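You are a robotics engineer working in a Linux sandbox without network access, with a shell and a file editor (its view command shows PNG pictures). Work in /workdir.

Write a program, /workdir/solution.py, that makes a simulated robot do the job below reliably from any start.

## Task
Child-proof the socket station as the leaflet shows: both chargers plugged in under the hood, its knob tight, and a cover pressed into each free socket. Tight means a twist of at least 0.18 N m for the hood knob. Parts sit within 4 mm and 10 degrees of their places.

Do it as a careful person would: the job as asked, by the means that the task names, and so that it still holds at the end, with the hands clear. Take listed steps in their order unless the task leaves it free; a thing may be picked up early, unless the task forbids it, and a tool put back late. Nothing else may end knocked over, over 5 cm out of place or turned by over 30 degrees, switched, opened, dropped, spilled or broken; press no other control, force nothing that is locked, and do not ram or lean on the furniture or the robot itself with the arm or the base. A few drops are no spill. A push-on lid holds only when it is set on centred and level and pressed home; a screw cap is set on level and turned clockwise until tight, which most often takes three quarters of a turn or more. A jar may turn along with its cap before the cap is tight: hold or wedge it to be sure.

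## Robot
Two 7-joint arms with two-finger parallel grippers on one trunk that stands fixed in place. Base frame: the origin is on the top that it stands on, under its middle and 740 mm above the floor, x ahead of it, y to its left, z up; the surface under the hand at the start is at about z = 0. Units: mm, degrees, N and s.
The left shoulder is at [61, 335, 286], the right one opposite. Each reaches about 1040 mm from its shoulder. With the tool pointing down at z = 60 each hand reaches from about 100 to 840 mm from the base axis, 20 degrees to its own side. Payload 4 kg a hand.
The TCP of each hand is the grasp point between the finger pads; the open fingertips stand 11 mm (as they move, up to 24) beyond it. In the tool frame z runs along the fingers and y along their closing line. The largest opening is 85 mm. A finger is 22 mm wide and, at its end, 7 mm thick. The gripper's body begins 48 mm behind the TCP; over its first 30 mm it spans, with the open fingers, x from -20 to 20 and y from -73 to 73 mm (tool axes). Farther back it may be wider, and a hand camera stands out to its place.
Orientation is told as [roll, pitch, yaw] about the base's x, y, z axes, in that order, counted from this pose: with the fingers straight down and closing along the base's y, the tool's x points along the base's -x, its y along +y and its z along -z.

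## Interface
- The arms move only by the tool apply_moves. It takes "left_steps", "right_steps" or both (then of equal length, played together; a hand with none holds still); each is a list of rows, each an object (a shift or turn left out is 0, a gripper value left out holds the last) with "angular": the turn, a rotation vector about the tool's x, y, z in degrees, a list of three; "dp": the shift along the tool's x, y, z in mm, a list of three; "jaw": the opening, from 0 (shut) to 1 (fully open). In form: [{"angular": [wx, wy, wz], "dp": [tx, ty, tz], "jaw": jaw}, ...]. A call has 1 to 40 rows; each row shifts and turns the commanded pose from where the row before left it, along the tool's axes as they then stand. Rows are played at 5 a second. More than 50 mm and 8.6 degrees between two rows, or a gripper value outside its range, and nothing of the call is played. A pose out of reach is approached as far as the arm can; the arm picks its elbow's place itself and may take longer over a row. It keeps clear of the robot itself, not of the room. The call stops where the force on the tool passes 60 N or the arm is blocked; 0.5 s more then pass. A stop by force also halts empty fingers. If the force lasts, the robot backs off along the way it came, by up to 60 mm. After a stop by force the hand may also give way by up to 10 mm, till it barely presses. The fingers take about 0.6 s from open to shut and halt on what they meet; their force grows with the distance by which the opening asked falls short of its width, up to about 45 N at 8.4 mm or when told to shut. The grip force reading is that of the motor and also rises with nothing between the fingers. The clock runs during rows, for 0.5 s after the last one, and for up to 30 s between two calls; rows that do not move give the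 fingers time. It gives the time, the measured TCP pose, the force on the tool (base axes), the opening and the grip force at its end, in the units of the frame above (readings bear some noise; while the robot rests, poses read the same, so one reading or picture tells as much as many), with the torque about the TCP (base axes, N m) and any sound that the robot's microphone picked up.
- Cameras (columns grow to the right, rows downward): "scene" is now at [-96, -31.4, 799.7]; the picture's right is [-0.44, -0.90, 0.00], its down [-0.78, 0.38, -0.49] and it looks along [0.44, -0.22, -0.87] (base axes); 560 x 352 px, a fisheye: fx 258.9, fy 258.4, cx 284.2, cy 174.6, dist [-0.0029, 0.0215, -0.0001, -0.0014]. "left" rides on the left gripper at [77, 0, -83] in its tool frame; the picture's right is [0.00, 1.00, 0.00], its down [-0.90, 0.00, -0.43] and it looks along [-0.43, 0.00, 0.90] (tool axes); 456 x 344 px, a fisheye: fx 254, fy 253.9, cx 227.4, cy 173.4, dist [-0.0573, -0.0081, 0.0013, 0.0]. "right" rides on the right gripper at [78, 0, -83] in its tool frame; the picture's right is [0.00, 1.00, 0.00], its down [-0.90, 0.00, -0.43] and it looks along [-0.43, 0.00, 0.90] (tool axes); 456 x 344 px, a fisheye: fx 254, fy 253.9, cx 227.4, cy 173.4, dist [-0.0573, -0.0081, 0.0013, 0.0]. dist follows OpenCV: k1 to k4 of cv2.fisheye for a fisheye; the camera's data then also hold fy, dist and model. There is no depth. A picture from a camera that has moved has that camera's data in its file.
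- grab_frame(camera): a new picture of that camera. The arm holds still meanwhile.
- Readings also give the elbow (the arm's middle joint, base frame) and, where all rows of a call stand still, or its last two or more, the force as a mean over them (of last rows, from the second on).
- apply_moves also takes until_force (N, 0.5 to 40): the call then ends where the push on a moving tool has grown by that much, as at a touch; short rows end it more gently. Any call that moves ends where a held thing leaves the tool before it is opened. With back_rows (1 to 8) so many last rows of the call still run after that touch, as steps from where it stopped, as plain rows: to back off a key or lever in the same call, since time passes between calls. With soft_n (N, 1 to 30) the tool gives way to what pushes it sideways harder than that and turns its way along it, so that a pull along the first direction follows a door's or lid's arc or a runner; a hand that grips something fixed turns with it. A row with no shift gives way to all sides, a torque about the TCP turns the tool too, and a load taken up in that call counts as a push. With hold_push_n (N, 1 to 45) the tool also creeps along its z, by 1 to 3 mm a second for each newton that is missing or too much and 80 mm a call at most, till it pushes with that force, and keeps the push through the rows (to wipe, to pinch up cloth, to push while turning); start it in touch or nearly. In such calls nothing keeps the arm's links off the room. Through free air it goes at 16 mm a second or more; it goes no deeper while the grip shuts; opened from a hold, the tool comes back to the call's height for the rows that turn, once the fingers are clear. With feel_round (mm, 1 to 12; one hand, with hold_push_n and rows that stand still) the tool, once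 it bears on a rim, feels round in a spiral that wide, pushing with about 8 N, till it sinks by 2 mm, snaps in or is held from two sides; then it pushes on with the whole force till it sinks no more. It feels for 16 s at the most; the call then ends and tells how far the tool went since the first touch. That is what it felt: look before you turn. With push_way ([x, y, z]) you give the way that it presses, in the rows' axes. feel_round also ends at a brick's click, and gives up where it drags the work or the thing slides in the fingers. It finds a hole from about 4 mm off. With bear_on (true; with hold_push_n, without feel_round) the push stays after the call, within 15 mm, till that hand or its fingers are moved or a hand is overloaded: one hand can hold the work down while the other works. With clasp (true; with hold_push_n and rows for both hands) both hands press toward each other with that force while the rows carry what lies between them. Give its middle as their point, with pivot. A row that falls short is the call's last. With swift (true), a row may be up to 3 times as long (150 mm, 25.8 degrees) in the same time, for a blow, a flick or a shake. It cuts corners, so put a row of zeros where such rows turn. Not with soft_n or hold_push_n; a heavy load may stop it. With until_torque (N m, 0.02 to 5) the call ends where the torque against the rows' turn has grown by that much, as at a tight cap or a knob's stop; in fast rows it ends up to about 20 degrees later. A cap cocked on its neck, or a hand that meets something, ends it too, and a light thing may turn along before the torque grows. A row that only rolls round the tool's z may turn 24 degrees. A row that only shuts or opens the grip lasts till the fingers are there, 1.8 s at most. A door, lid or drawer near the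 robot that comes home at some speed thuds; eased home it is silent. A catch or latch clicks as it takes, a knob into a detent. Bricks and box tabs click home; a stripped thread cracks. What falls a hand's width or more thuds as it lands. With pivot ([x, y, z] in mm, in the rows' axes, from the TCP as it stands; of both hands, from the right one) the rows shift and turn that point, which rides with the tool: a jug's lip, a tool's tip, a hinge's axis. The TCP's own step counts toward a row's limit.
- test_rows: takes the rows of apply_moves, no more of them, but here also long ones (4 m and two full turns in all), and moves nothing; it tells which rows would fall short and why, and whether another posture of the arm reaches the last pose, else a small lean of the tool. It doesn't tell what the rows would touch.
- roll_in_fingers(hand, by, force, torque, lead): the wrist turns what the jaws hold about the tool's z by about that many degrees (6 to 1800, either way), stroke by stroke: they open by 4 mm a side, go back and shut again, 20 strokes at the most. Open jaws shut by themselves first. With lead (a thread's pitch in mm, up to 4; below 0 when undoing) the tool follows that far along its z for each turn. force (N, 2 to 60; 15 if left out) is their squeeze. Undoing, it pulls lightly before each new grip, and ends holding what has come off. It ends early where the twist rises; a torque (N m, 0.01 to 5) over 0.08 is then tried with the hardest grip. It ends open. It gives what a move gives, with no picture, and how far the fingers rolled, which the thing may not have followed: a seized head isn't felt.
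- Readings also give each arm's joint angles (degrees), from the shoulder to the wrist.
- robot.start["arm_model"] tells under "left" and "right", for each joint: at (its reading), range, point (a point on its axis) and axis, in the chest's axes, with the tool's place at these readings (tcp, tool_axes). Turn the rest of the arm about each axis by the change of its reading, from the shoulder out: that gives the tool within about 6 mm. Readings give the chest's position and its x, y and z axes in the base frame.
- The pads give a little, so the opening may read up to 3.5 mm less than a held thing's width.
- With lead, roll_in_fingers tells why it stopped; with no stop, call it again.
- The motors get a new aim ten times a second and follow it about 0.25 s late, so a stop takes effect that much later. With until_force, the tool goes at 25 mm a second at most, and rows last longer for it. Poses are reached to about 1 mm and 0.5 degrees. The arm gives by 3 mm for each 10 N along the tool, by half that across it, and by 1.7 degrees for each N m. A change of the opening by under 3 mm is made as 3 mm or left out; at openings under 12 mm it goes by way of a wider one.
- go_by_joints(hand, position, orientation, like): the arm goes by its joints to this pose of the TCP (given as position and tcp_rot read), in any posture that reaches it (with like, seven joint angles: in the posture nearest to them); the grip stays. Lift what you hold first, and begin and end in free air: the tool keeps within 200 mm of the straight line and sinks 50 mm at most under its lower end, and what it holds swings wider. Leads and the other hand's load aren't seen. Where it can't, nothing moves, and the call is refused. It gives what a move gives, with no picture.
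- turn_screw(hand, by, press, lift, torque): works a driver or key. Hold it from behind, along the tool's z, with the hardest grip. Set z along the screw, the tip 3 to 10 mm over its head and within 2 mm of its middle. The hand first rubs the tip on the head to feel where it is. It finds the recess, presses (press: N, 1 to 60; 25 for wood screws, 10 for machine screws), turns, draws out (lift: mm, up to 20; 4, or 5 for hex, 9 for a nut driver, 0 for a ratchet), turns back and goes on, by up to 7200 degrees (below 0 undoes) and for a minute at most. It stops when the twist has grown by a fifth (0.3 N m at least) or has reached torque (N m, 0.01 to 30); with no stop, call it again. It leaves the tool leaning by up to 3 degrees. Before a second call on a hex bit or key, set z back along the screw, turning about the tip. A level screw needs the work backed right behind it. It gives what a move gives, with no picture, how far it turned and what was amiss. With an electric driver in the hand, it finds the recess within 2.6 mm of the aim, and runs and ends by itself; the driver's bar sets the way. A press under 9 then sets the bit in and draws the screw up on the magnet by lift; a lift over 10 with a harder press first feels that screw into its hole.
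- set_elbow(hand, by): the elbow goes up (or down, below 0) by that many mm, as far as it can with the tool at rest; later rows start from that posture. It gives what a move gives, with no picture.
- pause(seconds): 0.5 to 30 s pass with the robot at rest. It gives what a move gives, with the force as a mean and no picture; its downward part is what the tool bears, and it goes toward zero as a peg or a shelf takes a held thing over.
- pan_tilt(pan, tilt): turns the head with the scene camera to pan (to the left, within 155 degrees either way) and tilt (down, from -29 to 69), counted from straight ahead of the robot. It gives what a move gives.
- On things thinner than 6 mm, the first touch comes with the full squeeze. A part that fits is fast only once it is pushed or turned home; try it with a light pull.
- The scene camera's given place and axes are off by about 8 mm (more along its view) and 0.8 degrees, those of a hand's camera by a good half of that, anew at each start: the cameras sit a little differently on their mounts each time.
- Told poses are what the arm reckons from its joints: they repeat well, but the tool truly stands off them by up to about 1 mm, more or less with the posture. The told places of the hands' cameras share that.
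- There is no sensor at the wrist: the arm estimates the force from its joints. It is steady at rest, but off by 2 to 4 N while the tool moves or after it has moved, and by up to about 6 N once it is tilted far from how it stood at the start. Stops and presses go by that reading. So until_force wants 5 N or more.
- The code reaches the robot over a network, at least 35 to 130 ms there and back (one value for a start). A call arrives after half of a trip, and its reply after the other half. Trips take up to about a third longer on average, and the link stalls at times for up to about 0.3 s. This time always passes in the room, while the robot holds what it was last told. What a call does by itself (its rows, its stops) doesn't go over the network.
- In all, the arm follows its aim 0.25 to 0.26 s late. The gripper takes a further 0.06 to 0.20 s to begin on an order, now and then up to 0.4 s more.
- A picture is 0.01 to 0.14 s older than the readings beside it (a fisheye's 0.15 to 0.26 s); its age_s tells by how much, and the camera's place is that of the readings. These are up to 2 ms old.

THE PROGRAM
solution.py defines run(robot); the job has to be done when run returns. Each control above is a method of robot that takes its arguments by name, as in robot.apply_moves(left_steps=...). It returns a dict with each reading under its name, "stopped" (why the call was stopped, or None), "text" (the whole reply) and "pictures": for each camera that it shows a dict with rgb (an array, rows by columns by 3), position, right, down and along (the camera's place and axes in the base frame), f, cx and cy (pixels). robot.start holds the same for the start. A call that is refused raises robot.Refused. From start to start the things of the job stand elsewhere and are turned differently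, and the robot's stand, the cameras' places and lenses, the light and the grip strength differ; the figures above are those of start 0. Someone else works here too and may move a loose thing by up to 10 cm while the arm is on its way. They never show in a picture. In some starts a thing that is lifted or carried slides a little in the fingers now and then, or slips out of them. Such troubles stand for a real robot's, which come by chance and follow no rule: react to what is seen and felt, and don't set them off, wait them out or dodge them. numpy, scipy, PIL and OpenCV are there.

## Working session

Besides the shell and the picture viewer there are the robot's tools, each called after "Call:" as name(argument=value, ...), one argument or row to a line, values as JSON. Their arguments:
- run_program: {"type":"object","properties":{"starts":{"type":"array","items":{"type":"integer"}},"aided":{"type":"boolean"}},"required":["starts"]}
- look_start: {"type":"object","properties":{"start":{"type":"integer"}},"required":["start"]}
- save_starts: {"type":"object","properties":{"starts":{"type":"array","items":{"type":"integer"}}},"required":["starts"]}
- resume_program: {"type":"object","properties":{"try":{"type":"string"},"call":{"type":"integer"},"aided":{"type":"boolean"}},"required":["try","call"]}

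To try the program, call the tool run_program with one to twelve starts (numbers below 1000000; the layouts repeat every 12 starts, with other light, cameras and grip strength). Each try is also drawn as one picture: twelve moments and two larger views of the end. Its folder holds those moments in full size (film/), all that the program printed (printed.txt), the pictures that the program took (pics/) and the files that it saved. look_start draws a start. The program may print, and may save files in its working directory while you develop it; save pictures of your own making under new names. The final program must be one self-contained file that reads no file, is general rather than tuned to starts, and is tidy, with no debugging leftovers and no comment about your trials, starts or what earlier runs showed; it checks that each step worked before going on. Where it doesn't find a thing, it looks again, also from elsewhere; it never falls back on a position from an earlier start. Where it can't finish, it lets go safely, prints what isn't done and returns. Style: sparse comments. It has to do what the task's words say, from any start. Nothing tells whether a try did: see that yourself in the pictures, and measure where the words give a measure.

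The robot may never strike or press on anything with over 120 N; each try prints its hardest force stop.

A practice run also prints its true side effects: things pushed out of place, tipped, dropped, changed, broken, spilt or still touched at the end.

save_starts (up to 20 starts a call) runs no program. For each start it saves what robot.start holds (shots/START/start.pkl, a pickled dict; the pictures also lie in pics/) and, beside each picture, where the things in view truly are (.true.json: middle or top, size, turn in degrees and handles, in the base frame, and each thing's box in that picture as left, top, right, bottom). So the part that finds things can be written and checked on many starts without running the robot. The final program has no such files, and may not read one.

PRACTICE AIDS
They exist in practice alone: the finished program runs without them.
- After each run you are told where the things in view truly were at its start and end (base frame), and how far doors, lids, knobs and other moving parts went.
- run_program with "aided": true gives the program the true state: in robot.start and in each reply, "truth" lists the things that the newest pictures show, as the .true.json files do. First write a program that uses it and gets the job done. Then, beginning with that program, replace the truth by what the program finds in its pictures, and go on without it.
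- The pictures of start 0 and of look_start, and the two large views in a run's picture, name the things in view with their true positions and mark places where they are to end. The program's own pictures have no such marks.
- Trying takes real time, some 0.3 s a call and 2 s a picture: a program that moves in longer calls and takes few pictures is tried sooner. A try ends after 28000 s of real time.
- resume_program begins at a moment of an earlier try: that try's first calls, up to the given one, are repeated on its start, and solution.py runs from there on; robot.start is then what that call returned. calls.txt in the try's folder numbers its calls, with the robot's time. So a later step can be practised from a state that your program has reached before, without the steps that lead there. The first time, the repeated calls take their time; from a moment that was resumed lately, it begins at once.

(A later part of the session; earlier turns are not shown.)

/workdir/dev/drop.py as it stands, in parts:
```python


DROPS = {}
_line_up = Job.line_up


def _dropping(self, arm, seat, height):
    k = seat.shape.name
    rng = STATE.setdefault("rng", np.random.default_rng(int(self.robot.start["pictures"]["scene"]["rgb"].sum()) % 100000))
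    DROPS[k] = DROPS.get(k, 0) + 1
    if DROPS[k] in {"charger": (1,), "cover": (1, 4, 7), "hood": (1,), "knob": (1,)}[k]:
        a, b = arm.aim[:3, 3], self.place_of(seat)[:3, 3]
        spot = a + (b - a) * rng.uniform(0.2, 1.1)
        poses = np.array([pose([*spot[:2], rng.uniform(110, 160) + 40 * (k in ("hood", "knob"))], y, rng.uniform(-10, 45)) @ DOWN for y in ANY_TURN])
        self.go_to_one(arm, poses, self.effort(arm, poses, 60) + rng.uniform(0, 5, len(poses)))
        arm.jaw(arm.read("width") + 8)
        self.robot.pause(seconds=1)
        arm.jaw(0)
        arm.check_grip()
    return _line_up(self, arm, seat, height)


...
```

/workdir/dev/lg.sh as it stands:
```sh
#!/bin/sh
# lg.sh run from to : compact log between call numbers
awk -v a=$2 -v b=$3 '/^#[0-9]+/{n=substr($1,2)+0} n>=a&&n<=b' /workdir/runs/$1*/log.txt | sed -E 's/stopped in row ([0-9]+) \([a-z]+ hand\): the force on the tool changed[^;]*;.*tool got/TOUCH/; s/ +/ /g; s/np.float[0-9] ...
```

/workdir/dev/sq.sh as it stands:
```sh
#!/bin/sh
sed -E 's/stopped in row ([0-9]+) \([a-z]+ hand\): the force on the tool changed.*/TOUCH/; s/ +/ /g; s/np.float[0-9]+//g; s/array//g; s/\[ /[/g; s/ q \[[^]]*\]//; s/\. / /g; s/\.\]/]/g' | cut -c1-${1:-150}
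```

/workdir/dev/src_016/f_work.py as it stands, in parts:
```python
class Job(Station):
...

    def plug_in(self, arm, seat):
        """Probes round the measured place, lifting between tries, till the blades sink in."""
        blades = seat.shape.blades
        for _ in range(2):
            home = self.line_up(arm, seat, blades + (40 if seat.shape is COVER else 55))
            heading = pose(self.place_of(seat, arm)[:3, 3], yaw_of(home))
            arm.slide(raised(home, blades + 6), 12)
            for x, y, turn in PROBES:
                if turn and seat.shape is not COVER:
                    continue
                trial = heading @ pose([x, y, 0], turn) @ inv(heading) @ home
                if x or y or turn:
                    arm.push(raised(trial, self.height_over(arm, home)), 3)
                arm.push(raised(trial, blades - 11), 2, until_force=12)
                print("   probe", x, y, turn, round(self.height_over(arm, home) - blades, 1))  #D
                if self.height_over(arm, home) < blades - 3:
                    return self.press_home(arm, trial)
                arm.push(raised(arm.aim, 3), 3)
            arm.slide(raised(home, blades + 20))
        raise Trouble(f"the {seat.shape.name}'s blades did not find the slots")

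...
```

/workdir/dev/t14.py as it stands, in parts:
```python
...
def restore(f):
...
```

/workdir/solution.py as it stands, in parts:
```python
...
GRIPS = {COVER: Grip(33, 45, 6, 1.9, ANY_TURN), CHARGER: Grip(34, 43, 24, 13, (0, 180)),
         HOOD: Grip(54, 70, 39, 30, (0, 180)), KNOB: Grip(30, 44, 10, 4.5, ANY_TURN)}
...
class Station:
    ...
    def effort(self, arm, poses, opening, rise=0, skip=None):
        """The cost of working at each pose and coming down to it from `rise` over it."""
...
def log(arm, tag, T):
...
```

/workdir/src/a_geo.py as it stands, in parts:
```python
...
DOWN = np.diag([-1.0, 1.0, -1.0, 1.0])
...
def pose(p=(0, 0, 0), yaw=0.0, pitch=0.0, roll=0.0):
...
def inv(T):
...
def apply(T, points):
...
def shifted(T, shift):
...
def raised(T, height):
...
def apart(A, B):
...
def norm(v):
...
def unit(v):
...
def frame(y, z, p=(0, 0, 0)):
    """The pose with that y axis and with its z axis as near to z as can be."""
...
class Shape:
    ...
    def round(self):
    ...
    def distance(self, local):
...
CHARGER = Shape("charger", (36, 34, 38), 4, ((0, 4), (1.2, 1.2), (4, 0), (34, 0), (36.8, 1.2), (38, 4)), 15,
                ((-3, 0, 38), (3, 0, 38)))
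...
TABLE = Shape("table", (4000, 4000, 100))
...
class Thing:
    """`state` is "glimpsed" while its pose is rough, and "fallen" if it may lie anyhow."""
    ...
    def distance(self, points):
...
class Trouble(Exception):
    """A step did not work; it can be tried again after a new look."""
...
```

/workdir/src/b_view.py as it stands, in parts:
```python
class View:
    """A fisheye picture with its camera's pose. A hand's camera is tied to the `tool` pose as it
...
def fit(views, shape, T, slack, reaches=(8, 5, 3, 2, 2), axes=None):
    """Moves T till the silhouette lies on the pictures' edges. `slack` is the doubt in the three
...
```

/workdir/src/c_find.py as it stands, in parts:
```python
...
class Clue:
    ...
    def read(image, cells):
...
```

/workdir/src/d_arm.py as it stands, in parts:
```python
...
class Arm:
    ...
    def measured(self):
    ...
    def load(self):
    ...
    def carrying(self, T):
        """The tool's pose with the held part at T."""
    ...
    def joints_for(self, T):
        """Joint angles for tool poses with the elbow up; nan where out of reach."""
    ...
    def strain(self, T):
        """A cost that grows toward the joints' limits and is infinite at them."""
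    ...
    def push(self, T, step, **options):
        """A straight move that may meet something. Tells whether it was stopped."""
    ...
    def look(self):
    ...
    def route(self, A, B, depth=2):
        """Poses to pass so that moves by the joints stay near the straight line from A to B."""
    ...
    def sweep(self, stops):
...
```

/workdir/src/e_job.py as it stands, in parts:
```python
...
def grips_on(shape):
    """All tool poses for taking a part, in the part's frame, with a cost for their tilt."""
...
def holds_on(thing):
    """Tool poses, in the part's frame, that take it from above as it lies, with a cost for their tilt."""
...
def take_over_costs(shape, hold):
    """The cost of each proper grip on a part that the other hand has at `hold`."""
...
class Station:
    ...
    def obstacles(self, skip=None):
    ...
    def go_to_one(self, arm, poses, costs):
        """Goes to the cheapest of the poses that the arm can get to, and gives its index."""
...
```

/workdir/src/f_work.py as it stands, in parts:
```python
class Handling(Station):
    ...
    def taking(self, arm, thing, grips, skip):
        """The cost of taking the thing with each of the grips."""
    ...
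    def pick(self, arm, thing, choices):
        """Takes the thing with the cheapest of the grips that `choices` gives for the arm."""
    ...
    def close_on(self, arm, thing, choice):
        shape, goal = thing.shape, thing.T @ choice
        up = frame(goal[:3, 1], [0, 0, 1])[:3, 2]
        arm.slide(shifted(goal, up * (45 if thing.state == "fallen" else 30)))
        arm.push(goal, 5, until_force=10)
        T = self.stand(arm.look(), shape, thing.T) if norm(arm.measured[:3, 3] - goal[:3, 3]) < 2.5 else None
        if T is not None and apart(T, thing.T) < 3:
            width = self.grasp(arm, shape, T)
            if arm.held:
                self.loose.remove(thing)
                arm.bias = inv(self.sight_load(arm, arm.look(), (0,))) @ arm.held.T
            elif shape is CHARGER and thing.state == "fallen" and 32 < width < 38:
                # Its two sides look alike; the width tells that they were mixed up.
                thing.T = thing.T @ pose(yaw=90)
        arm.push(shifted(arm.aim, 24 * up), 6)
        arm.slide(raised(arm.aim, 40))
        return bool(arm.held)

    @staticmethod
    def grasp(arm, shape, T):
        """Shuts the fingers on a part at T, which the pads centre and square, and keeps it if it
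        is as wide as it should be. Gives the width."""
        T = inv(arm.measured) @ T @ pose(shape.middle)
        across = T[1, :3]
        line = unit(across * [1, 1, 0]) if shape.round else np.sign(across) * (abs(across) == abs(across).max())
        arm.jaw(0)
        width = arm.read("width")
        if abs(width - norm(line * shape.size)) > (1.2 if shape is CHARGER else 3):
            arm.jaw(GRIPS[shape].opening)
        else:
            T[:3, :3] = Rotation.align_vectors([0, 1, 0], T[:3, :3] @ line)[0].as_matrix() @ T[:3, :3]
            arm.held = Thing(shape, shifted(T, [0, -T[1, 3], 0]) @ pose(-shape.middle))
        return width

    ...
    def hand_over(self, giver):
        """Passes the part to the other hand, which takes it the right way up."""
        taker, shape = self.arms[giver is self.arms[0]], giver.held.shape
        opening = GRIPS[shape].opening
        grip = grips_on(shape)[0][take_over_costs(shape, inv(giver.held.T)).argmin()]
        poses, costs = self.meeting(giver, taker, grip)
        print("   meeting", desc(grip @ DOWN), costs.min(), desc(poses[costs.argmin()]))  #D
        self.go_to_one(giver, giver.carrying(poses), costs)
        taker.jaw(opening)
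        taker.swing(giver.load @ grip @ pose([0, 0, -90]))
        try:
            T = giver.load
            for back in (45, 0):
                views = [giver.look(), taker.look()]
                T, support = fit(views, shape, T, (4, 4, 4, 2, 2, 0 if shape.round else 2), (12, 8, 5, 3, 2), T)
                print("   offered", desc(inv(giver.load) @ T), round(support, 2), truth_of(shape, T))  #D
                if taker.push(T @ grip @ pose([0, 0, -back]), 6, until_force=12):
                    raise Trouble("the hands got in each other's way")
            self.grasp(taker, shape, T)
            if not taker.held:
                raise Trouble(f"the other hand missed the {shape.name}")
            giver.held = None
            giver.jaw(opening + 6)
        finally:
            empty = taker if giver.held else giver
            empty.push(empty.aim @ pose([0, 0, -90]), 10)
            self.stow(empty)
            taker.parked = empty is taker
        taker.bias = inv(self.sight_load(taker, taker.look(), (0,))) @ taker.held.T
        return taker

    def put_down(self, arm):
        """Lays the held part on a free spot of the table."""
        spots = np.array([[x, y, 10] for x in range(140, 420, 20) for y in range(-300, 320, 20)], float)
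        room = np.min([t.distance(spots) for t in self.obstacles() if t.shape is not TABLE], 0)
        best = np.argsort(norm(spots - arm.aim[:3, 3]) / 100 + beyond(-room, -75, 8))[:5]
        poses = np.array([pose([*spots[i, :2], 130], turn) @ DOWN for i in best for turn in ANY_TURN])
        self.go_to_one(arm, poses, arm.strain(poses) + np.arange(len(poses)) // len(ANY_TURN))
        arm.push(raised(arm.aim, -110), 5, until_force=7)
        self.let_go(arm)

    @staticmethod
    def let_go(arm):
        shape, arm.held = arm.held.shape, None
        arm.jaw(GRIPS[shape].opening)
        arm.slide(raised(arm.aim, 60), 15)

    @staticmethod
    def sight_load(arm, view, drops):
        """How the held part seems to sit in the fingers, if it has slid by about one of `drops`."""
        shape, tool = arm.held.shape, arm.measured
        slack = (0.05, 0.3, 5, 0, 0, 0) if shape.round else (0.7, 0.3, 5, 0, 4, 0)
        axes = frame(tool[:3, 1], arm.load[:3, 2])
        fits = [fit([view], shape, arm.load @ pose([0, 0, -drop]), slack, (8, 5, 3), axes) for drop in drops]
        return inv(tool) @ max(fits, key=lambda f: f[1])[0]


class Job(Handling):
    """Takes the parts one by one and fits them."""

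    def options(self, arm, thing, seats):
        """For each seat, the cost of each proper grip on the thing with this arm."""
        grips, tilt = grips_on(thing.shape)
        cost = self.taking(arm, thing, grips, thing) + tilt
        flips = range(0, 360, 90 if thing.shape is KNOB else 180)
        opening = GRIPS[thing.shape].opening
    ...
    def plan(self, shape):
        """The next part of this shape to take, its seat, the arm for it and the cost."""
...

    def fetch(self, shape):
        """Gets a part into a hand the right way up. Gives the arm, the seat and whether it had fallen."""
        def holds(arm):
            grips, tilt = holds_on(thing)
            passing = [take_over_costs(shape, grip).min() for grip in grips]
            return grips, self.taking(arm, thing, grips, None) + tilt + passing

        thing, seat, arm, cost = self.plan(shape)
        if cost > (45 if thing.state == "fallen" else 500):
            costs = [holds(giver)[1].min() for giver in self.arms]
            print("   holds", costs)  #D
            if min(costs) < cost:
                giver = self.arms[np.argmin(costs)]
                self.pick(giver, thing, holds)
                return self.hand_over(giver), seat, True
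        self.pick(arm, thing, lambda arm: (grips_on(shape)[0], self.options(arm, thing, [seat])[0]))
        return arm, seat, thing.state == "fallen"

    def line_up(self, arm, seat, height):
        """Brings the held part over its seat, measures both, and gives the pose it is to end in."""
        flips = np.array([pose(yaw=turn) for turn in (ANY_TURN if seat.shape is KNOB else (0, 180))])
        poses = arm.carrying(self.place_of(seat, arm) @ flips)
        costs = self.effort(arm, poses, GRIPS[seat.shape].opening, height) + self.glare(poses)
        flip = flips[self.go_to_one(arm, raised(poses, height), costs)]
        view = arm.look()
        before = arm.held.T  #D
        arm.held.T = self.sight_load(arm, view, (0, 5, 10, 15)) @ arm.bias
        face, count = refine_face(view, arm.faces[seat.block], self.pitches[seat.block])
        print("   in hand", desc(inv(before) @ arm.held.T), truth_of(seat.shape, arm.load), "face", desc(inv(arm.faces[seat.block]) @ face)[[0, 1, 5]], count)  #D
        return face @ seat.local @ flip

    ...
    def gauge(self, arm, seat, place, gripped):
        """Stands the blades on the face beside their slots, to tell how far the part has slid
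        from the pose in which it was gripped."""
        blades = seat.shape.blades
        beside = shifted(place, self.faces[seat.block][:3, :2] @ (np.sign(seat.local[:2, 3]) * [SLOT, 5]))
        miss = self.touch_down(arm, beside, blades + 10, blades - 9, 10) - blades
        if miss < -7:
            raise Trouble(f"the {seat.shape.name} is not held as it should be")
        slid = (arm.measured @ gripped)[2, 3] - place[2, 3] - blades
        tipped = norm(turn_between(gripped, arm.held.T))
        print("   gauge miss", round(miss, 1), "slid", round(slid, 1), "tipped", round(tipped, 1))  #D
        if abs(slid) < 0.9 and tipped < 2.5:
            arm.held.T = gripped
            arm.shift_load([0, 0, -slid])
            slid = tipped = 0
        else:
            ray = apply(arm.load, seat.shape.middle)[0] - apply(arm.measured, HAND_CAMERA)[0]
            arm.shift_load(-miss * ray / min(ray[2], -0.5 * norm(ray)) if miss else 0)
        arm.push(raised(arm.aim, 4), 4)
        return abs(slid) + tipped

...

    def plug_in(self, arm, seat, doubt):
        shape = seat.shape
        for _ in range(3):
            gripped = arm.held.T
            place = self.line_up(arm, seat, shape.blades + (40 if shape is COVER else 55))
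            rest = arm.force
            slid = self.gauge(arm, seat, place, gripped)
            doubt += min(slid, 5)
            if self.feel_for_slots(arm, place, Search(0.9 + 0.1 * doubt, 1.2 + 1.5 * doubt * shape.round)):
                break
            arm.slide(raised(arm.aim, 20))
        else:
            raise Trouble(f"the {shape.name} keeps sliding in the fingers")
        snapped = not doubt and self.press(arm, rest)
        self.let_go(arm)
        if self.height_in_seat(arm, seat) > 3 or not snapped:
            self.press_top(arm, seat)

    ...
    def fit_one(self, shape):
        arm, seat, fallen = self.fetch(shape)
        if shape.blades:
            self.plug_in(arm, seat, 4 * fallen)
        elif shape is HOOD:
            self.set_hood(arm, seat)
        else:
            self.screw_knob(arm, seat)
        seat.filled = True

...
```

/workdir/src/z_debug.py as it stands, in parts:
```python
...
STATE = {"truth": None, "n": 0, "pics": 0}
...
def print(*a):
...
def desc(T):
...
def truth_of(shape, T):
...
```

```bash
cd /workdir && python3 - <<'EOF'
import re
p='src/f_work.py'; s=open(p).read()

s=s.replace('''            width = self.grasp(arm, shape, T)
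            if arm.held:
                self.loose.remove(thing)
                arm.bias = inv(self.sight_load(arm, arm.look(), (0,))) @ arm.held.T
            elif''','''            width = self.grasp(arm, Thing(shape, T, thing.state))
            if arm.held:
                self.loose.remove(thing)
                if thing.state == "standing":
                    arm.bias = inv(self.sight_load(arm, [arm.look()], (0,))) @ arm.held.T
            elif''')
s=s.replace('''    def grasp(arm, shape, T):
        """Shuts the fingers on a part at T, which the pads centre and square, and keeps it if it
        is as wide as it should be. Gives the width."""
        T = inv(arm.measured) @ T @ pose(shape.middle)
''','''    def grasp(arm, thing):
        """Shuts the fingers on the thing, which the pads centre and square, and keeps it if it
        is as wide as it should be. Gives the width."""
        shape = thing.shape
        T = inv(arm.measured) @ thing.T @ pose(shape.middle)
''')
s=s.replace('''            arm.held = Thing(shape, shifted(T, [0, -T[1, 3], 0]) @ pose(-shape.middle))
''','''            arm.held = Thing(shape, shifted(T, [0, -T[1, 3], 0]) @ pose(-shape.middle), thing.state)
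            arm.bias = np.eye(4)
''')
s=s.replace('''            T = giver.load
            for back in (45, 0):
                views = [giver.look(), taker.look()]
                T, support = fit(views, shape, T, (4, 4, 4, 2, 2, 0 if shape.round else 2), (12, 8, 5, 3, 2), T)
                print("   offered", desc(inv(giver.load) @ T), round(support, 2), truth_of(shape, T))  #D
                if taker.push(T @ grip @ pose([0, 0, -back]), 6, until_force=12):
                    raise Trouble("the hands got in each other's way")
            self.grasp(taker, shape, T)
''','''            for back, slides in ((45, (0, 8, 16)), (0, (0,))):
                views = [giver.look(), taker.look()]
                before = giver.load  #D
                giver.held.T = self.sight_load(giver, views, slides)
                T, support = fit(views, shape, giver.load, (2, 2, 2, 2, 2, 0 if shape.round else 2), (5, 3, 2), giver.load)
                print("   offered pic", STATE["pics"], desc(inv(before) @ T), round(support, 2), truth_of(shape, T))  #D
                if taker.push(T @ grip @ pose([0, 0, -back]), 6, until_force=12):
                    raise Trouble("the hands got in each other's way")
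            self.grasp(taker, Thing(shape, T, "fallen"))
''')
s=s.replace('''        taker.bias = inv(self.sight_load(taker, taker.look(), (0,))) @ taker.held.T
''','')
a=s.index('    def put_down(self, arm):'); b=s.index('    @staticmethod\n    def let_go')
s=s[:a]+'''    def put_down(self, arm):
        """Lays the held part on a free spot of the table, turned so that it is easy to take again."""
        shape = arm.held.shape
        spots = np.array([[x, y, 0] for x in range(200, 380, 20) for y in range(-300, 320, 20)], float)
        room = np.min([t.distance(spots) for t in self.obstacles() if t.shape is not TABLE], 0)
        rests = np.array([pose(spot, turn) @ shifted(T, -T[:3, 3]) for spot in spots[np.argsort(-room)[:3]]
                          for turn in ANY_TURN for T in (arm.load, DOWN @ arm.held.T)])
        rests[:, 2, 3] -= apply(rests, np.vstack([shape.corners, *shape.prongs]))[..., 2].min(1)
        grips, tilt = grips_on(shape)
        again = [min(50, *(self.taking(arm, Thing(shape, T), grips, None) + tilt)) for T in rests]
        poses = arm.carrying(rests)
        self.go_to_one(arm, raised(poses, 40), arm.strain(poses) + arm.strain(raised(poses, 40)) + again)
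        arm.push(raised(arm.aim, -60), 5, until_force=7)
        self.let_go(arm)

'''+s[b:]
a=s.index('    def sight_load(arm'); b=s.index('class Job')
s=s[:a]+'''    def sight_load(arm, views, slides):
        """How the held part seems to sit in the fingers, if it has slid by about one of `slides`.
        One that was upright all the time can only have slid down its axis."""
        shape, tool = arm.held.shape, arm.measured
        if arm.held.state == "standing":
            axes, ways = frame(tool[:3, 1], arm.load[:3, 2]), [-arm.load[:3, 2]]
            slack = (0.05, 0.3, 5, 0, 0, 0) if shape.round else (0.7, 0.3, 5, 0, 4, 0)
        else:
            axes, ways = tool, [(tool @ pose(pitch=way))[:3, 2] for way in range(0, 360, 45)]
            slack = (3, 0.3, 3, 0, 3, 0)
        shifts = np.unique([slide * way + 0.0 for slide in slides for way in ways], axis=0)
        fits = [fit(views, shape, shifted(arm.load, shift), slack, (8, 5, 3), axes) for shift in shifts]
        return inv(tool) @ max(fits, key=lambda f: f[1])[0]


'''+s[b:]
s=s.replace("self.sight_load(arm, view, (0, 5, 10, 15))","self.sight_load(arm, [view], (0, 5, 10, 15))")
s=s.replace("if abs(slid) < 0.9 and tipped < 2.5:","if abs(slid) < 0.9 and tipped < 2.5 and apart(arm.measured @ gripped, arm.load) < 4:")
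a=s.index('    def fetch(self, shape):'); b=s.index('    def line_up(')
s=s[:a]+'''    def fetch(self, shape):
        """Gets a part into a hand the right way up. Gives the arm and the part's seat."""
        def holds(arm):
            grips, tilt = holds_on(thing)
            passing = [min(take_over_costs(shape, grip).min(), 100) for grip in grips]
            return grips, self.taking(arm, thing, grips, None) + tilt + passing

        thing, seat, arm, cost = self.plan(shape)
        if cost > (45 if thing.state == "fallen" else 500):
            costs = [holds(giver)[1].min() for giver in self.arms]
            print("   holds", costs)  #D
            if min(costs) < cost:
                giver = self.arms[np.argmin(costs)]
                self.pick(giver, thing, holds)
                return self.hand_over(giver), seat
        self.pick(arm, thing, lambda arm: (grips_on(shape)[0], self.options(arm, thing, [seat])[0]))
        return arm, seat

'''+s[b:]
s=s.replace('''        grip = grips_on(shape)[0][take_over_costs(shape, inv(giver.held.T)).argmin()]
''','''        costs = take_over_costs(shape, inv(giver.held.T))
        if np.isinf(costs.min()):
            raise Trouble(f"the {shape.name} has to be laid down another way")
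        grip = grips_on(shape)[0][costs.argmin()]
''')
s=s.replace('''        arm, seat, fallen = self.fetch(shape)
        if shape.blades:
            self.plug_in(arm, seat, 4 * fallen)''','''        arm, seat = self.fetch(shape)
        if shape.blades:
            self.plug_in(arm, seat)''')
s=s.replace('''    def plug_in(self, arm, seat, doubt):
        shape = seat.shape
''','''    def plug_in(self, arm, seat):
        shape, doubt = seat.shape, 4 * (arm.held.state == "fallen")
''')
open(p,'w').write(s)
EOF
cat > dev/t15.py <<'EOF'
exec(open('/workdir/dev/t14.py').read().split("if __name__")[0])
import time
j=restore('runs/023_start22/s0182.pkl'); a=j.arms[0]
d=load('runs/023_start22/p035.pkl'); a.reply=d['read']; a.held=Thing(CHARGER,d['held']['left'][1],'fallen')
v=View(d['pic'],a.measured,d['mount']['left'])
t=time.time(); T=j.sight_load(a,[v],(0,5,10,15)); print(time.time()-t,desc(inv(a.held.T)@T),apply(a.measured@T,[0,0,11.5]),[t['centre'] for t in d['truth'] if 'charger' in t['name']])
# lying charger: direct cost at middle spots
j.loose=[t for t in j.loose]
for spot in ((280,-60),(340,-60),(220,-60)):
  for yaw in range(0,360,45):
    th=Thing(CHARGER,pose([*spot,18],yaw,90)@pose(-CHARGER.middle),'fallen')
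    print(spot,yaw,[np.min(j.options(a,th,[s for s in j.seats if s.shape is CHARGER]),1).round() for a in j.arms])
EOF
python3 dev/t15.py
```

```text
0.26385068893432617 [-15.74  -0.13   1.57  -0.    -1.06  -0.  ] [[224.87 122.35 117.1 ]] [[323.0, 338.0, 25.0], [224.0, 123.0, 116.0], [259.0, 233.0, 34.0]]
(280, -60) 0 [array([32., 32.]), array([31., 31.])]
(280, -60) 45 [array([29., 29.]), array([29., 29.])]
(280, -60) 90 [array([inf, inf]), array([inf, inf])]
(280, -60) 135 [array([inf, inf]), array([30., 30.])]
(280, -60) 180 [array([inf, inf]), array([inf, inf])]
(280, -60) 225 [array([inf, inf]), array([inf, inf])]
(280, -60) 270 [array([inf, inf]), array([inf, inf])]
(280, -60) 315 [array([inf, inf]), array([29., 29.])]
(340, -60) 0 [array([inf, inf]), array([inf, inf])]
(340, -60) 45 [array([28., 28.]), array([31., 31.])]
(340, -60) 90 [array([inf, inf]), array([29., 29.])]
(340, -60) 135 [array([inf, inf]), array([29., 29.])]
(340, -60) 180 [array([inf, inf]), array([inf, inf])]
(340, -60) 225 [array([27., 27.]), array([inf, inf])]
(340, -60) 270 [array([inf, inf]), array([inf, inf])]
(340, -60) 315 [array([inf, inf]), array([26., 26.])]
(220, -60) 0 [array([20., 20.]), array([26., 26.])]
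(220, -60) 45 [array([inf, inf]), array([inf, inf])]
(220, -60) 90 [array([inf, inf]), array([inf, inf])]
(220, -60) 135 [array([inf, inf]), array([34., 35.])]
(220, -60) 180 [array([inf, inf]), array([inf, inf])]
(220, -60) 225 [array([inf, inf]), array([inf, inf])]
(220, -60) 270 [array([inf, inf]), array([inf, inf])]
(220, -60) 315 [array([inf, inf]), array([inf, inf])]
```

```bash
cd /workdir && python3 - <<'EOF'
p='src/f_work.py'; s=open(p).read()
s=s.replace('''        self.go_to_one(arm, raised(poses, 40), arm.strain(poses) + arm.strain(raised(poses, 40)) + again)
''','''        costs = np.minimum(self.effort(arm, poses, GRIPS[shape].opening), 200) + arm.strain(raised(poses, 40))
        self.go_to_one(arm, raised(poses, 40), costs + again)
''')
open(p,'w').write(s)
EOF
cat > dev/sum.sh <<'EOF'
#!/bin/sh
# sum.sh RUN [width]: the main events of each start
for d in /workdir/runs/$1*; do echo "== $d"; awk '/^#[0-9]+/{n=$1} /^(Setback|Stopped|Not fitted|The station|Traceback|   study|   holds|   meeting|   offered|   blocked)/{print n, $0} /^   gauge/{if ($5>0.9||$5<-0.9||$7>2.5) print n,$0} /^   probe/{k++} /^   sits/{if(k>2) print n, "probes",k; k=0}' $d/log.txt | /workdir/dev/sq.sh ${2:-170}; done
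EOF
chmod +x dev/sum.sh; cat src/*.py dev/drop.py > solution.py; python3 -c "import ast;ast.parse(open('/workdir/solution.py').read())"
```

```text
(no output)
```

Call:
run_program(
  starts=[22],
  aided=true,
)

```text
start 22: the program ran to its end; ended at 2274 s after 1159 calls; force stops 0; side effects: none; picture: runs/024_start22/film.png
truly, at the start (base frame, mm): charger hood middle [323.0, 338.0, 25.0], turned -73.0 degrees; wall charger middle [315.0, 238.0, 34.0], turned -85.0 degrees; wall charger middle [259.0, 233.0, 34.0], turned -85.0 degrees; socket cover middle [204.0, 229.0, 21.0], turned -85.0 degrees; socket cover middle [148.0, 225.0, 21.0], turned -85.0 degrees; socket cover middle [397.0, -366.0, 21.0], turned -89.0 degrees; socket cover middle [341.0, -367.0, 21.0], turned -89.0 degrees; socket cover middle [285.0, -368.0, 21.0], turned -89.0 degrees; socket cover middle [229.0, -368.0, 21.0], turned -89.0 degrees; hood knob middle [216.0, 321.0, 9.0], turned 176.0 degrees; socket leaflet middle [576.0, -62.0, 133.0], turned -85.0 degrees; plug rail middle [232.0, 231.0, 11.0], turned -85.0 degrees; plug rail middle [313.0, -367.0, 11.0], turned -89.0 degrees
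truly, at the end (base frame, mm): charger hood middle [323.0, 338.0, 25.0], turned -73.0 degrees; wall charger middle [240.0, 123.0, 46.0], turned 180.0 degrees; wall charger middle [300.0, 123.0, 46.0], turned -180.0 degrees; socket cover middle [240.0, 55.0, 33.0], turned 0.0 degrees; socket cover middle [300.0, -180.0, 33.0], turned 0.0 degrees; socket cover middle [300.0, -240.0, 33.0], turned 0.0 degrees; socket cover middle [300.0, 55.0, 33.0], turned -180.0 degrees; socket cover middle [308.0, -317.0, 16.0], turned -66.0 degrees; socket cover middle [229.0, -369.0, 21.0], turned -89.0 degrees; hood knob middle [216.0, 321.0, 9.0], turned 176.0 degrees
Setback: the charger slipped out of the fingers.
Setback: the cover slipped out of the fingers.
Setback: it found no way there; nothing moved.
Setback: the cover slipped out of the fingers.
Setback: it found no way there; nothing moved.
Setback: it found no way there; nothing moved.
Setback: it found no way there; nothing moved.
Setback: it found no way there; nothing moved.
Setback: it found no way there; nothing moved.
Setback: the cover slipped out of the fingers.
Setback: the cover slipped out of the fingers.
Setback: the cover could not be taken.
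Setback: the cover could not be taken.
Setback: the cover could not be taken.
Stopped: the cover could not be taken.
Not fitted: cover, cover, hood, knob.
```

```bash
cd /workdir && dev/sum.sh 024
```

```text
== /workdir/runs/024_start22
#88 Setback: the charger slipped out of the fingers.
#133 study charger pic 27 [193.87 126.19 20.67] [212.82 126.47 20.9 99.55 1.33 -84.14] 0.18 | mine-true [-35.5 39.4 -33 ] yaw -47.0 tilt 90
#155 study charger pic 31 [220.48 78.86 56.47] [237.42 97.6 52.36 -162.5 -89.61 -110.45] 0.88 | mine-true [-0.2 0.1 0.3] yaw -47.0 tilt 90
#178 gauge miss 0.4 slid -1.3 tipped 0.3
#252 Setback: the cover slipped out of the fingers.
#310 study cover pic 53 [465.5 -75.43 6.76] [463.59 -75.29 12.43 179.75 0.14 -47.04] 0.87 | mine-true [-0.4 0.7 -0.1] yaw -46.0 tilt 180
#310 holds [(11.246267453961309), (11.728169850586392)]
#328 meeting [0 0 25 0 0 45] 5.170567665533602 [380 0 190 116.82 -71.9 -26.77]
#335 Setback: it found no way there; nothing moved.
#338 Setback: the cover slipped out of the fingers.
#390 study cover pic 64 [400.59 141.25 5.1 ] [400.5 140.38 12.42 -179.82 -0.1 166.49] 0.86 | mine-true [0.5 -0.6 -0.1] yaw 162.0 tilt 180
#390 holds [(6.6492374683986215), (6.6492374683986215)]
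#406 meeting [0 0 25 0 0 30] 5.134861660556935 [380 0 190 116.82 -71.9 -26.77]
#411 Setback: it found no way there; nothing moved.
#466 study cover pic 75 [360.88 -59.34 5.78] [360.56 -59.54 12.51 179.84 -0.16 -63.29] 0.87 | mine-true [0.6 0.5 0 ] yaw -64.0 tilt 180
#466 holds [(6.5608967192486505), (6.5608967192486505)]
#482 meeting [0 0 25 0 0 135] 5.137511989167717 [380 0 190 116.82 -71.9 -26.77]
#488 Setback: it found no way there; nothing moved.
#543 study cover pic 86 [360.23 -58.98 6.14] [360.35 -59.58 12.37 -180 0.27 45.39] 0.86 | mine-true [0.4 0.4 -0.1] yaw 45.0 tilt 180
#543 holds [(6.699470186904184), (6.699470186904184)]
#559 meeting [0 0 25 0 0 90] 5.1418147333454 [380 0 190 -101.11 22.68 171.33]
#565 Setback: it found no way there; nothing moved.
#620 study cover pic 97 [361.65 -59.25 6.13] [360.46 -59.58 12.37 -179.89 0.2 170.56] 0.85 | mine-true [0.5 0.4 -0.1] yaw 172.0 tilt 180
#620 holds [(6.7104507703753145), (6.7104507703753145)]
#636 meeting [0 0 25 0 0 120] 5.1097806952461395 [380 0 190 -101.11 22.68 171.33]
#642 Setback: it found no way there; nothing moved.
#697 study cover pic 108 [360.29 -59.12 5.84] [360.06 -59.54 12.36 -179.92 -0.22 -152.6 ] 0.88 | mine-true [0.1 0.5 -0.1] yaw 28.0 tilt 180
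#697 holds [(6.71948354504963), (6.71948354504963)]
#713 meeting [0 0 25 0 0 75] 5.122510951530887 [380 0 190 116.82 -71.9 -26.77]
#720 Setback: it found no way there; nothing moved.
#776 study cover pic 119 [359.38 -59.24 5.48] [358.49 -59.72 12.34 179.88 -0.06 -163.24] 0.88 | mine-true [-0.5 0.3 -0.2] yaw 19.0 tilt 180
#776 holds [(6.741066534090599), (6.741066534090599)]
#792 meeting [0 0 25 0 0 150] 5.195577648766689 [380 0 190 -74.55 61.72 -166.79]
#804 offered pic 123 [-0.2 -0.11 -0.71 0.53 0.14 0 ] 0.7 | mine-true [-0.6 1.3 0.6] yaw 12.0 tilt 82
#809 offered pic 125 [0.16 -0.2 -0.27 0.75 0.32 0 ] 0.7 | mine-true [-0.7 1.4 0.6] yaw 12.0 tilt 82
#896 Setback: the cover slipped out of the fingers.
#933 study cover pic 143 [169.7 -159.22 7.11] [166.46 -157.93 16.41 -110.36 81.53 -131.35] 0.82 | mine-true [1.1 -0.4 0.5] yaw -125.0 tilt 92
#933 holds [(17.55971340649932), (25.190838725597608)]
#945 meeting [0 0 25 0 0 105] 97.87463895491943 [380 0 190 33.43 4.02 -110.94]
#957 offered pic 147 [-2.85 -0.5 -0.71 0.44 1.52 -0 ] 0.69 | mine-true [0.1 -0.4 -0.4] yaw -116.0 tilt 77
#962 offered pic 149 [0.09 0.32 -0.18 0.7 0.56 0 ] 0.68 | mine-true [0.2 -0.5 -0.4] yaw -116.0 tilt 77
#1000 probes 6
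#1056 Setback: the cover slipped out of the fingers.
#1088 study cover pic 166 [306.98 -322.59 4.73] [307.42 -318.11 16.07 95.95 64.03 -65.24] 0.84 | mine-true [0.8 -0.6 0.1] yaw -66.0 tilt 92
#1088 holds [(inf), (inf)]
#1089 Setback: the cover could not be taken.
#1121 study cover pic 173 [304.3 -318.88 4.64] [307.44 -317.91 16.34 96.54 63.75 -64.92] 0.85 | mine-true [0.8 -0.4 0.4] yaw -66.0 tilt 92
#1121 holds [(inf), (inf)]
#1122 Setback: the cover could not be taken.
#1154 study cover pic 180 [310.18 -319.12 5.11] [307.32 -318.09 16.38 -96.37 -65.15 114.75] 0.83 | mine-true [0.7 -0.6 0.5] yaw -66.0 tilt 92
#1154 holds [(inf), (inf)]
#1155 Setback: the cover could not be taken.
#1155 Stopped: the cover could not be taken.
#1159 Not fitted: cover, cover, hood, knob.
```

```bash
cd /workdir && dev/lg.sh 024_start22 318 340 190; echo ...; dev/lg.sh 024_start22 792 822 190; sed -n '330,337p' runs/024_start22/calls.txt | cut -c1-300; python3 dev/t13.py 024_start22 122 123 124 125 148 149
```

```text
#318 613s swing l [464. -75. 96. -0. 0. -2.] err [0. 0.1 0.1] [0.1 -0. -0.2] F [-0. -0. 0.] w 45.6 q [-1. 76. 137.]
#320 look l pic 54
 stand cover [464.44 -75.51 12.43 179.75 0.14 -47.04] 0.74 | mine-true [0.4 0.5 -0.1] yaw -46.0 tilt 180
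#322 616s push l [464. -75. 71. -0. 0. -2.] err [0.3 0.3 -0.1] [0.1 0.1 -0.2] F [1. -1. -0.] w 45.6 q [-1. 77. 136.]
#323 618s push l [464. -75. 26. -0. 0. -2.] err [0.1 0.3 -0.4] [0.1 -0. -0.2] F [0. -1. -0.] w 45.6 q [-0. 78. 137.]
#325 look l pic 55
 stand cover [464.34 -75.37 12.43 179.75 0.14 -47.04] 0.91 | mine-true [0.4 0.6 -0.1] yaw -46.0 tilt 180
#326 620s jaw l [464. -75. 26. -0. 0. -2.] err [0.1 0.3 -0.1] [0.1 -0. -0.2] F [0. -1. 0.] w 32.5 q [-0. 78. 137.]
#327 622s push l [464. -75. 50. -0. 0. -2.] err [-0.1 0.3 0.2] [0.1 -0. -0.2] F [1. -1. -0.] w 32.5 q [-0. 78. 137.]
#328 624s push l [464. -75. 90. -0. 0. -2.] err [-0.3 -0.2 0.1] [0.1 -0. -0.2] F [-0. -1. 0.] w 32.5 q [-1. 76. 136.]
 meeting [0. 0. 25. 0. 0. 45.] 5.170567665533602 [380. 0. 190. 116.82 -71.9 -26.77]
#329 628s push l [464. -75. 230. -0. 0. -2.] err [-0.2 0.1 0.1] [0.1 -0. -0.2] F [-0. 0. 0.] w 32.5 q [-1. 64. 136.]
#330 631s swing l [443. -53. 230. 22. 16. 76.] err [-0.3 -0.3 -0.5] [0. 0.1 -0.2] F [1. -2. -1.] w 32.5 q [3. 56. 78.]
#331 635s swing l [422. -31. 230. 52. -16. 139.] err [-0.1 -0.3 0. ] [0.2 -0.2 0.2] F [2. -4. -3.] w 32.5 q [-1. 67. 21.]
#332 638s swing l [401. -9. 230. 34. -74. -156.] err [-0.1 -0.1 -0.2] [0.2 -0. 0.2] F [-0. -4. -4.] w 32.5 q [1. 95. -23.]
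#333 641s swing l [380. 13. 230. -81. -28. -5.] err [0.3 0.5 0. ] [0. 0.1 -0.1] F [-2. -3. -5.] w 32.5 q [-0. 130. -67.]
#334 642s push l [380. 13. 192. -81. -28. -5.] err [-0.2 0.1 -0.1] [0.1 0.1 -0. ] F [-1. -3. -4.] w 32.5 q [-0. 129. -61.]
#335 644s jaw r [430. -420. 500. 0. 0. 180.] err [0.1 -0.4 0.2] [0.1 -0. -0. ] F [0. 1. -1.] w 44.8 q [1. 57. 14.]
Setback: it found no way there; nothing moved.
#337 645s push l [380. 13. 192. -81. -28. -5.] err [0. 0. 0.2] [0. 0. 0.] F [-2. -3. -4.] w 32.5 q [-0. 129. -61.]
#338 651s swing l [375. -5. 191. 16. -75. -139.] err [-0.7 -0.4 0.7] [-1.2 -0.1 -2.2] F [0. -3. -5.] w 0.0 q [-0. 100. -24.] heard: thud stopped (left hand): the held thing left the tool; th
Setback: the cover slipped out of the fingers.
#339 652s push l [374. -6. 192. 8. -76. -130.] err [0.1 0. 0.2] [-0.1 -0. 0. ] F [-0. -3. -5.] w 0.0 q [-0. 100. -24.]
#340 655s swing l [332. 12. 246. 24. -35. 163.] err [0. -0.2 0.2] [-0. -0. 0.] F [1. -2. -2.] w 0.0 q [-2. 82. -12.]
...
#792 1638s push l [360. -60. 89. -0. 0. 137.] err [0. 0.1 0.1] [-0. 0. 0.2] F [-0. -2. 0.] w 32.5 q [-0. 94. -9.]
 meeting [0. 0. 25. 0. 0. 150.] 5.195577648766689 [380. 0. 190. -74.55 61.72 -166.79]
#793 1643s push l [360. -60. 280. -0. 0. 137.] err [0.1 0.3 1.2] [-0. -0.1 0.2] F [0. -2. 0.] w 32.5 q [-1. 77. -9.]
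#794 1646s swing l [365. -42. 280. -5. -31. -161.] err [-0.4 0.9 0.1] [-0.1 -0. 0.2] F [1. -3. 0.] w 32.5 q [0. 63. -54.]
#795 1649s swing l [370. -23. 280. -54. -36. -86.] err [-0.1 -0.4 -0.2] [-0. -0.2 0. ] F [2. -2. -3.] w 32.5 q [-0. 68. -94.]
#796 1651s swing l [375. -5. 280. -89. 1. -37.] err [0.3 0.1 -0.3] [-0. -0.2 -0.3] F [0. -5. -4.] w 32.5 q [-0. 94. -122.]
#797 1653s swing l [380. 13. 280. -103. 57. -12.] err [0.3 -0.1 -0.7] [0. 0.2 -0.1] F [-2. -4. -5.] w 32.5 q [-1. 130. -147.]
#798 1655s push l [380. 13. 188. -103. 57. -12.] err [-0.6 0. -0.6] [-0.1 0.3 -0. ] F [-2. -3. -4.] w 32.5 q [-1. 125. -136.]
#799 1656s jaw r [430. -420. 500. 0. 0. 180.] err [-0.3 0. 0.2] [0. 0.1 -0.1] F [2. 2. -2.] w 44.8 q [2. 57. 14.]
#800 1662s swing r [378. -114. 204. 81. -32. 4.] err [0.1 0.1 -0.4] [0. 0.1 -0.2] F [-3. -0. 2.] w 44.8 q [-0. 129. -58.]
#802 look l pic 122
#804 look r pic 123
 offered pic 123 [-0.2 -0.11 -0.71 0.53 0.14 0. ] 0.7 | mine-true [-0.6 1.3 0.6] yaw 12.0 tilt 82
#805 1667s push r [378. -69. 199. 81. -32. 4.] err [-0.1 0.1 0.1] [-0.3 0.1 0.2] F [-1. 0. 0.] w 44.8 q [-3. 131. -56.]
#807 look l pic 124
#809 look r pic 125
 offered pic 125 [0.16 -0.2 -0.27 0.75 0.32 0. ] 0.7 | mine-true [-0.7 1.4 0.6] yaw 12.0 tilt 82
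#810 1672s push r [378. -24. 193. 81. -32. 3.] err [0.2 -0.2 0.1] [0. -0.1 -0.2] F [-2. -0. 0.] w 44.8 q [-7. 132. -53.]
#811 1673s jaw r [378. -24. 193. 81. -32. 3.] err [0.5 -0.5 -0.3] [0.1 -0.1 -0.1] F [-2. -0. 1.] w 32.5 q [-6. 132. -53.]
#812 1675s jaw l [380. 13. 188. -103. 57. -12.] err [-0.6 0. -0.4] [0. 0.3 -0. ] F [-3. -3. -4.] w 50.7 q [-1. 125. -136.]
#813 1677s push l [381. 103. 177. -103. 57. -12.] err [0.2 0.4 -0.3] [0.1 0.1 0. ] F [-2. -3. -4.] w 50.7 q [6. 123. -136.]
#814 1686s swing l [430. 420. 500. 0. 0. 180.] err [-0.1 -0.5 0.2] [-0. -0.2 -0.2] F [1. -2. 1.] w 50.7 q [4. 57. 14.]
#815 1688s swing r [359. -4. 174. 70. -38. 46.] err [-0.6 0.5 0.2] [0.1 0.2 -0.1] F [1. 1. 1.] w 32.5 q [-1. 102. -73.]
#816 1690s swing r [339. 16. 154. 43. -29. 89.] err [-0.3 -0.2 -0.2] [-0.1 0.1 0.1] F [1. 0. -0.] w 32.5 q [0. 85. -87.]
#817 1692s swing r [320. 35. 134. 20. -15. 121.] err [0.4 0. 0.2] [-0.1 0.1 0.1] F [2. 1. -1.] w 32.5 q [1. 86. -90.]
#818 1694s swing r [300. 55. 114. 0. -0. 150.] err [-0.2 0.6 0.2] [-0. 0. -0.2] F [1. 0. -0.] w 32.5 q [0. 101. -87.]
#820 look r pic 126
 in hand [-0.96 0.92 -2.51 0.9 1.57 0.01] | mine-true [-1.5 1. -3.1] yaw 178.0 tilt 1 face [-0.12 -0.07 -0. ] 2
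#821 1696s push r [307. 49. 87. 0. 2. 150.] err [-0.2 -0.1 -0.1] [0.2 0. -0.2] F [0. 1. 1.] w 32.5 q [2. 103. -88.]
#822 1699s push r [307. 49. 68. 0. 2. 150.] err [-0.3 0.4 5.9] [0.2 -0.1 -0.2] F [1. 1. 2.] w 32.5 q [2. 104. -88.] TOUCH
 gauge miss -3.1 slid -0.6 tipped 1.8
330 631.4 s go_by_joints
331 635.0 s go_by_joints
332 638.1 s go_by_joints
333 641.2 s go_by_joints
334 642.3 s apply_moves
335 643.7 s apply_moves
336 644.7 s apply_moves
337 651.2 s go_by_joints
```

View /workdir/dev/v1.png

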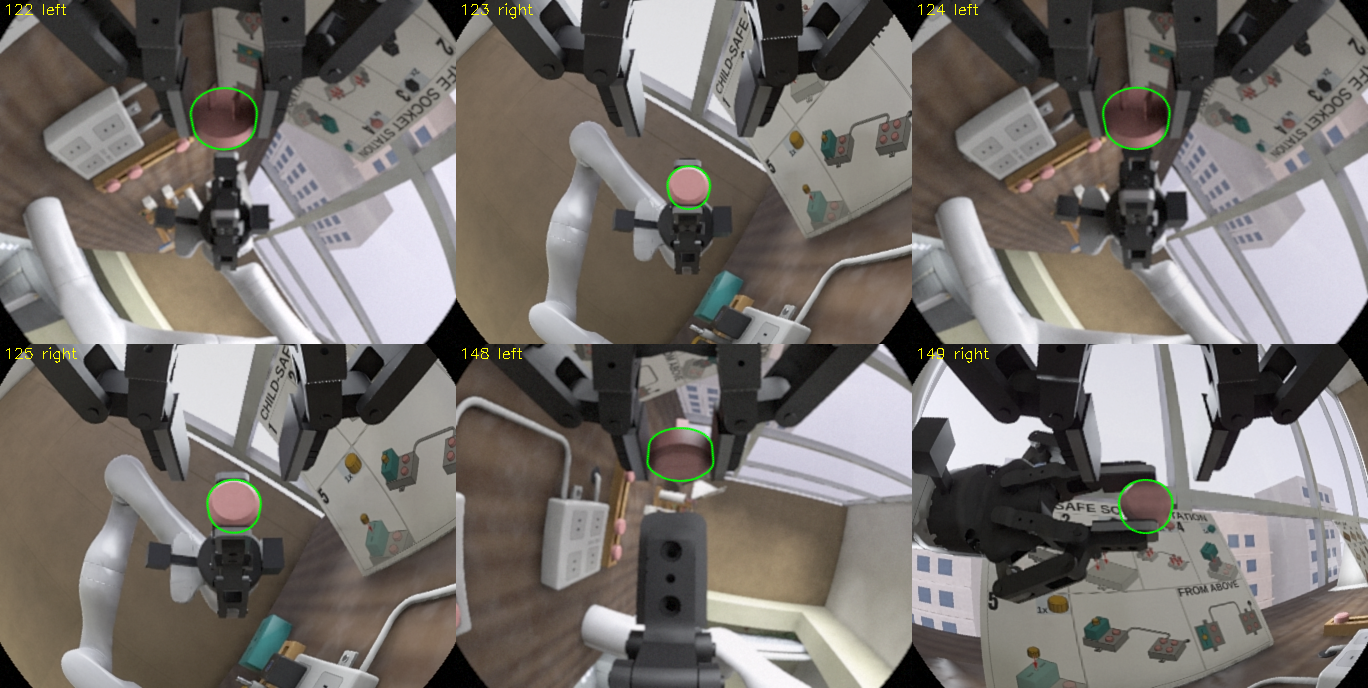

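```bash
cd /workdir && cat > dev/t16.py <<'EOF'
exec(open('/workdir/dev/t14.py').read().split("if __name__")[0])
j=restore('runs/024_start22/s0335.pkl'); L,Rr=j.arms
def show(part,gy):
    goal=pose(part[:3],*part[:2:-1])@pose([0,0,25],gy)@DOWN@pose([0,0,-90])
    P=Rr.sweep([Rr.aim,goal]); a,b=Rr.aim[:3,3],goal[:3,3]
    d=P[:,:3,3]-a; u=unit(b-a); off=norm(d-np.outer(d@u,u))
    print(desc(goal@DOWN).round(),Rr.joints_for(goal).round(),'off',off.max().round(),'sink',(b[2]-P[:,2,3].min()).round(),len(Rr.route(Rr.aim,goal)))
print(Rr.joints_for(Rr.aim).round())
for g in (45,30,135,75): show([380,0,190,116.82,-71.9,-26.77],g)
for g in (90,120): show([380,0,190,-101.11,22.68,171.33],g)
show([380,0,190,-74.55,61.72,-166.79],150)
show([380,0,190,33.43,4.02,-110.94],105)
EOF
python3 dev/t16.py; dev/lg.sh 024_start22 945 972 150
```

```text
#945 1892s push l [170. -165. 99. -7. 0. 158.] err [-0.2 -0. 0.2] [0.1 -0.1 -0.2] F [-0. -1. 1.] w 32.8 q [0. 84. -60.]
 meeting [0. 0. 25. 0. 0. 105.] 97.87463895491943 [380. 0. 190. 33.43 4.02 -110.94]
#946 1896s push l [170. -165. 280. -7. 0. 158.] err [-0.4 0.5 0.7] [0.2 -0.1 -0.2] F [1. -1. 0.] w 32.8 q [-0. 66. -59.]
#947 1898s swing l [223. -119. 280. -26. -18. -144.] err [0.3 0. 0.3] [0. 0.1 -0.2] F [2. -2. -0.] w 32.8 q [1. 57. -91.]
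#948 1900s swing l [275. -73. 280. -58. -12. -90.] err [0.3 0.4 -0.3] [0.1 0.2 0.1] F [1. -3. -2.] w 32.8 q [1. 65. -119.]
#950 1903s swing l [383. 20. 280. -89. 13. -26.] err [-0. 0.1 -0.6] [0.2 -0. -0.1] F [-0. -4. -3.] w 32.8 q [-0. 103. -129.]
#951 1904s push l [383. 20. 192. -89. 13. -26.] err [-0.1 -0.1 -0.8] [0. 0. -0.1] F [-1. -3. -3.] w 32.5 q [-0. 102. -120.]
#952 1906s jaw r [430. -420. 500. 0. 0. 180.] err [0.3 -0.4 -0.3] [0.2 0.1 0.1] F [1. 1. 0.] w 44.8 q [1. 57. 14.]
#953 1911s swing r [277. 45. 215. 9. -77. -33.] err [-0.2 0.5 -0.1] [-0. -0.1 -0.1] F [1. -1. 0.] w 44.8 q [-1. 96. 25.]
#955 look l pic 146
#957 look r pic 147
 offered pic 147 [-2.85 -0.5 -0.71 0.44 1.52 -0. ] 0.69 | mine-true [0.1 -0.4 -0.4] yaw -116.0 tilt 77
#958 1916s push r [318. 28. 204. 11. -78. -33.] err [0.6 -0.1 -0.2] [-0.1 0.2 -0.2] F [-1. 1. 1.] w 44.8 q [0. 101. 22.]
#960 look l pic 148
#962 look r pic 149
 offered pic 149 [0.09 0.32 -0.18 0.7 0.56 0. ] 0.68 | mine-true [0.2 -0.5 -0.4] yaw -116.0 tilt 77
#963 1921s push r [359. 11. 195. 11. -78. -33.] err [-0.3 0.7 0.1] [0.2 0.2 -0.1] F [-1. 1. 2.] w 44.8 q [2. 105. 21.]
#964 1923s jaw r [359. 11. 195. 11. -78. -33.] err [-0.4 0.5 0.1] [0.2 0.2 -0.2] F [-1. 0. 2.] w 32.5 q [2. 105. 21.]
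#965 1924s jaw l [383. 20. 192. -89. 13. -26.] err [0.1 0.1 -0.5] [0. 0. -0.1] F [-1. -4. -3.] w 50.7 q [-0. 102. -120.]
#966 1927s push l [424. 100. 194. -89. 13. -26.] err [-0.3 0.8 -0.6] [0. 0. -0.1] F [-2. -4. -4.] w 50.7 q [1. 93. -124.]
#967 1934s swing l [430. 420. 500. 0. 0. 180.] err [-0.1 -0.5 0.1] [0.1 0. -0. ] F [0. -2. 0.] w 50.7 q [-2. 57. 13.]
#968 1936s swing r [344. -37. 175. 46. -44. -103.] err [-0.3 0. -0.4] [0.2 -0.1 0.1] F [2. 0. 2.] w 32.5 q [0. 96. -6.]
#969 1939s swing r [330. -85. 155. 36. -13. -142.] err [0.5 0.1 -0.4] [0. -0.1 0.1] F [3. 0. 1.] w 32.5 q [0. 99. -37.]
#970 1943s swing r [300. -180. 115. 0. 0. 105.] err [-0.2 -0.5 0.1] [0.3 -0.2 -0.2] F [1. 2. -1.] w 32.5 q [2. 132. -105.]
#972 look r pic 150
 in hand [-0.45 2.62 -3.3 1.58 0.43 0.01] | mine-true [-0.2 2.1 -2.8] yaw 3.0 tilt 1 face [-0.16 0.13 0.06] 8Traceback (most recent call last):
  File "/workdir/dev/t16.py", line 2, in <module>
    j=restore('runs/024_start22/s0335.pkl'); L,Rr=j.arms
  File "<string>", line 5, in restore
  File "<string>", line 5, in load
FileNotFoundError: [Errno 2] No such file or directory: 'runs/024_start22/s0335.pkl'
```

```bash
cd /workdir && sed -i 's/s0335/s0336/' dev/t16.py && python3 dev/t16.py
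```

```text
[-14.  12.   0.  57.  -0. 111.  14.]
[ 378. -114.  174. -106.  -60. -167.] [-16.  69.   0. 124. -74.  95.  41.] off 42.0 sink 0.0 1
[ 378. -114.  174. -121.  -74. -151.] [-16.  69.   0. 124. -74.  95.  26.] off 42.0 sink 0.0 1
[ 378. -114.  174.  -99.   28.  175.] [-16.  69.   0. 124. -74.  95. 131.] off 42.0 sink 0.0 1
[ 378. -114.  174.  -99.  -31. -176.] [-16.  69.   0. 124. -74.  95.  71.] off 42.0 sink 0.0 1
[ 371. -113.  170.  115.   65.   18.] [ -17.   72.    0.  126.  -75.   96. -139.] off 44.0 sink 0.0 1
[ 371. -113.  170.  103.   36.    3.] [ -17.   72.    0.  126.  -75.   96. -109.] off 44.0 sink 0.0 1
[ 379. -114.  205.   81.  -32.    4.] [-16.  50.   0. 129. -74.  83. -59.] off 37.0 sink -0.0 2
[318.  16. 286.  -5. -33.  -6.] [ 77.  17.  -0. 101.  37.  68.  81.] off 81.0 sink -0.0 2
```

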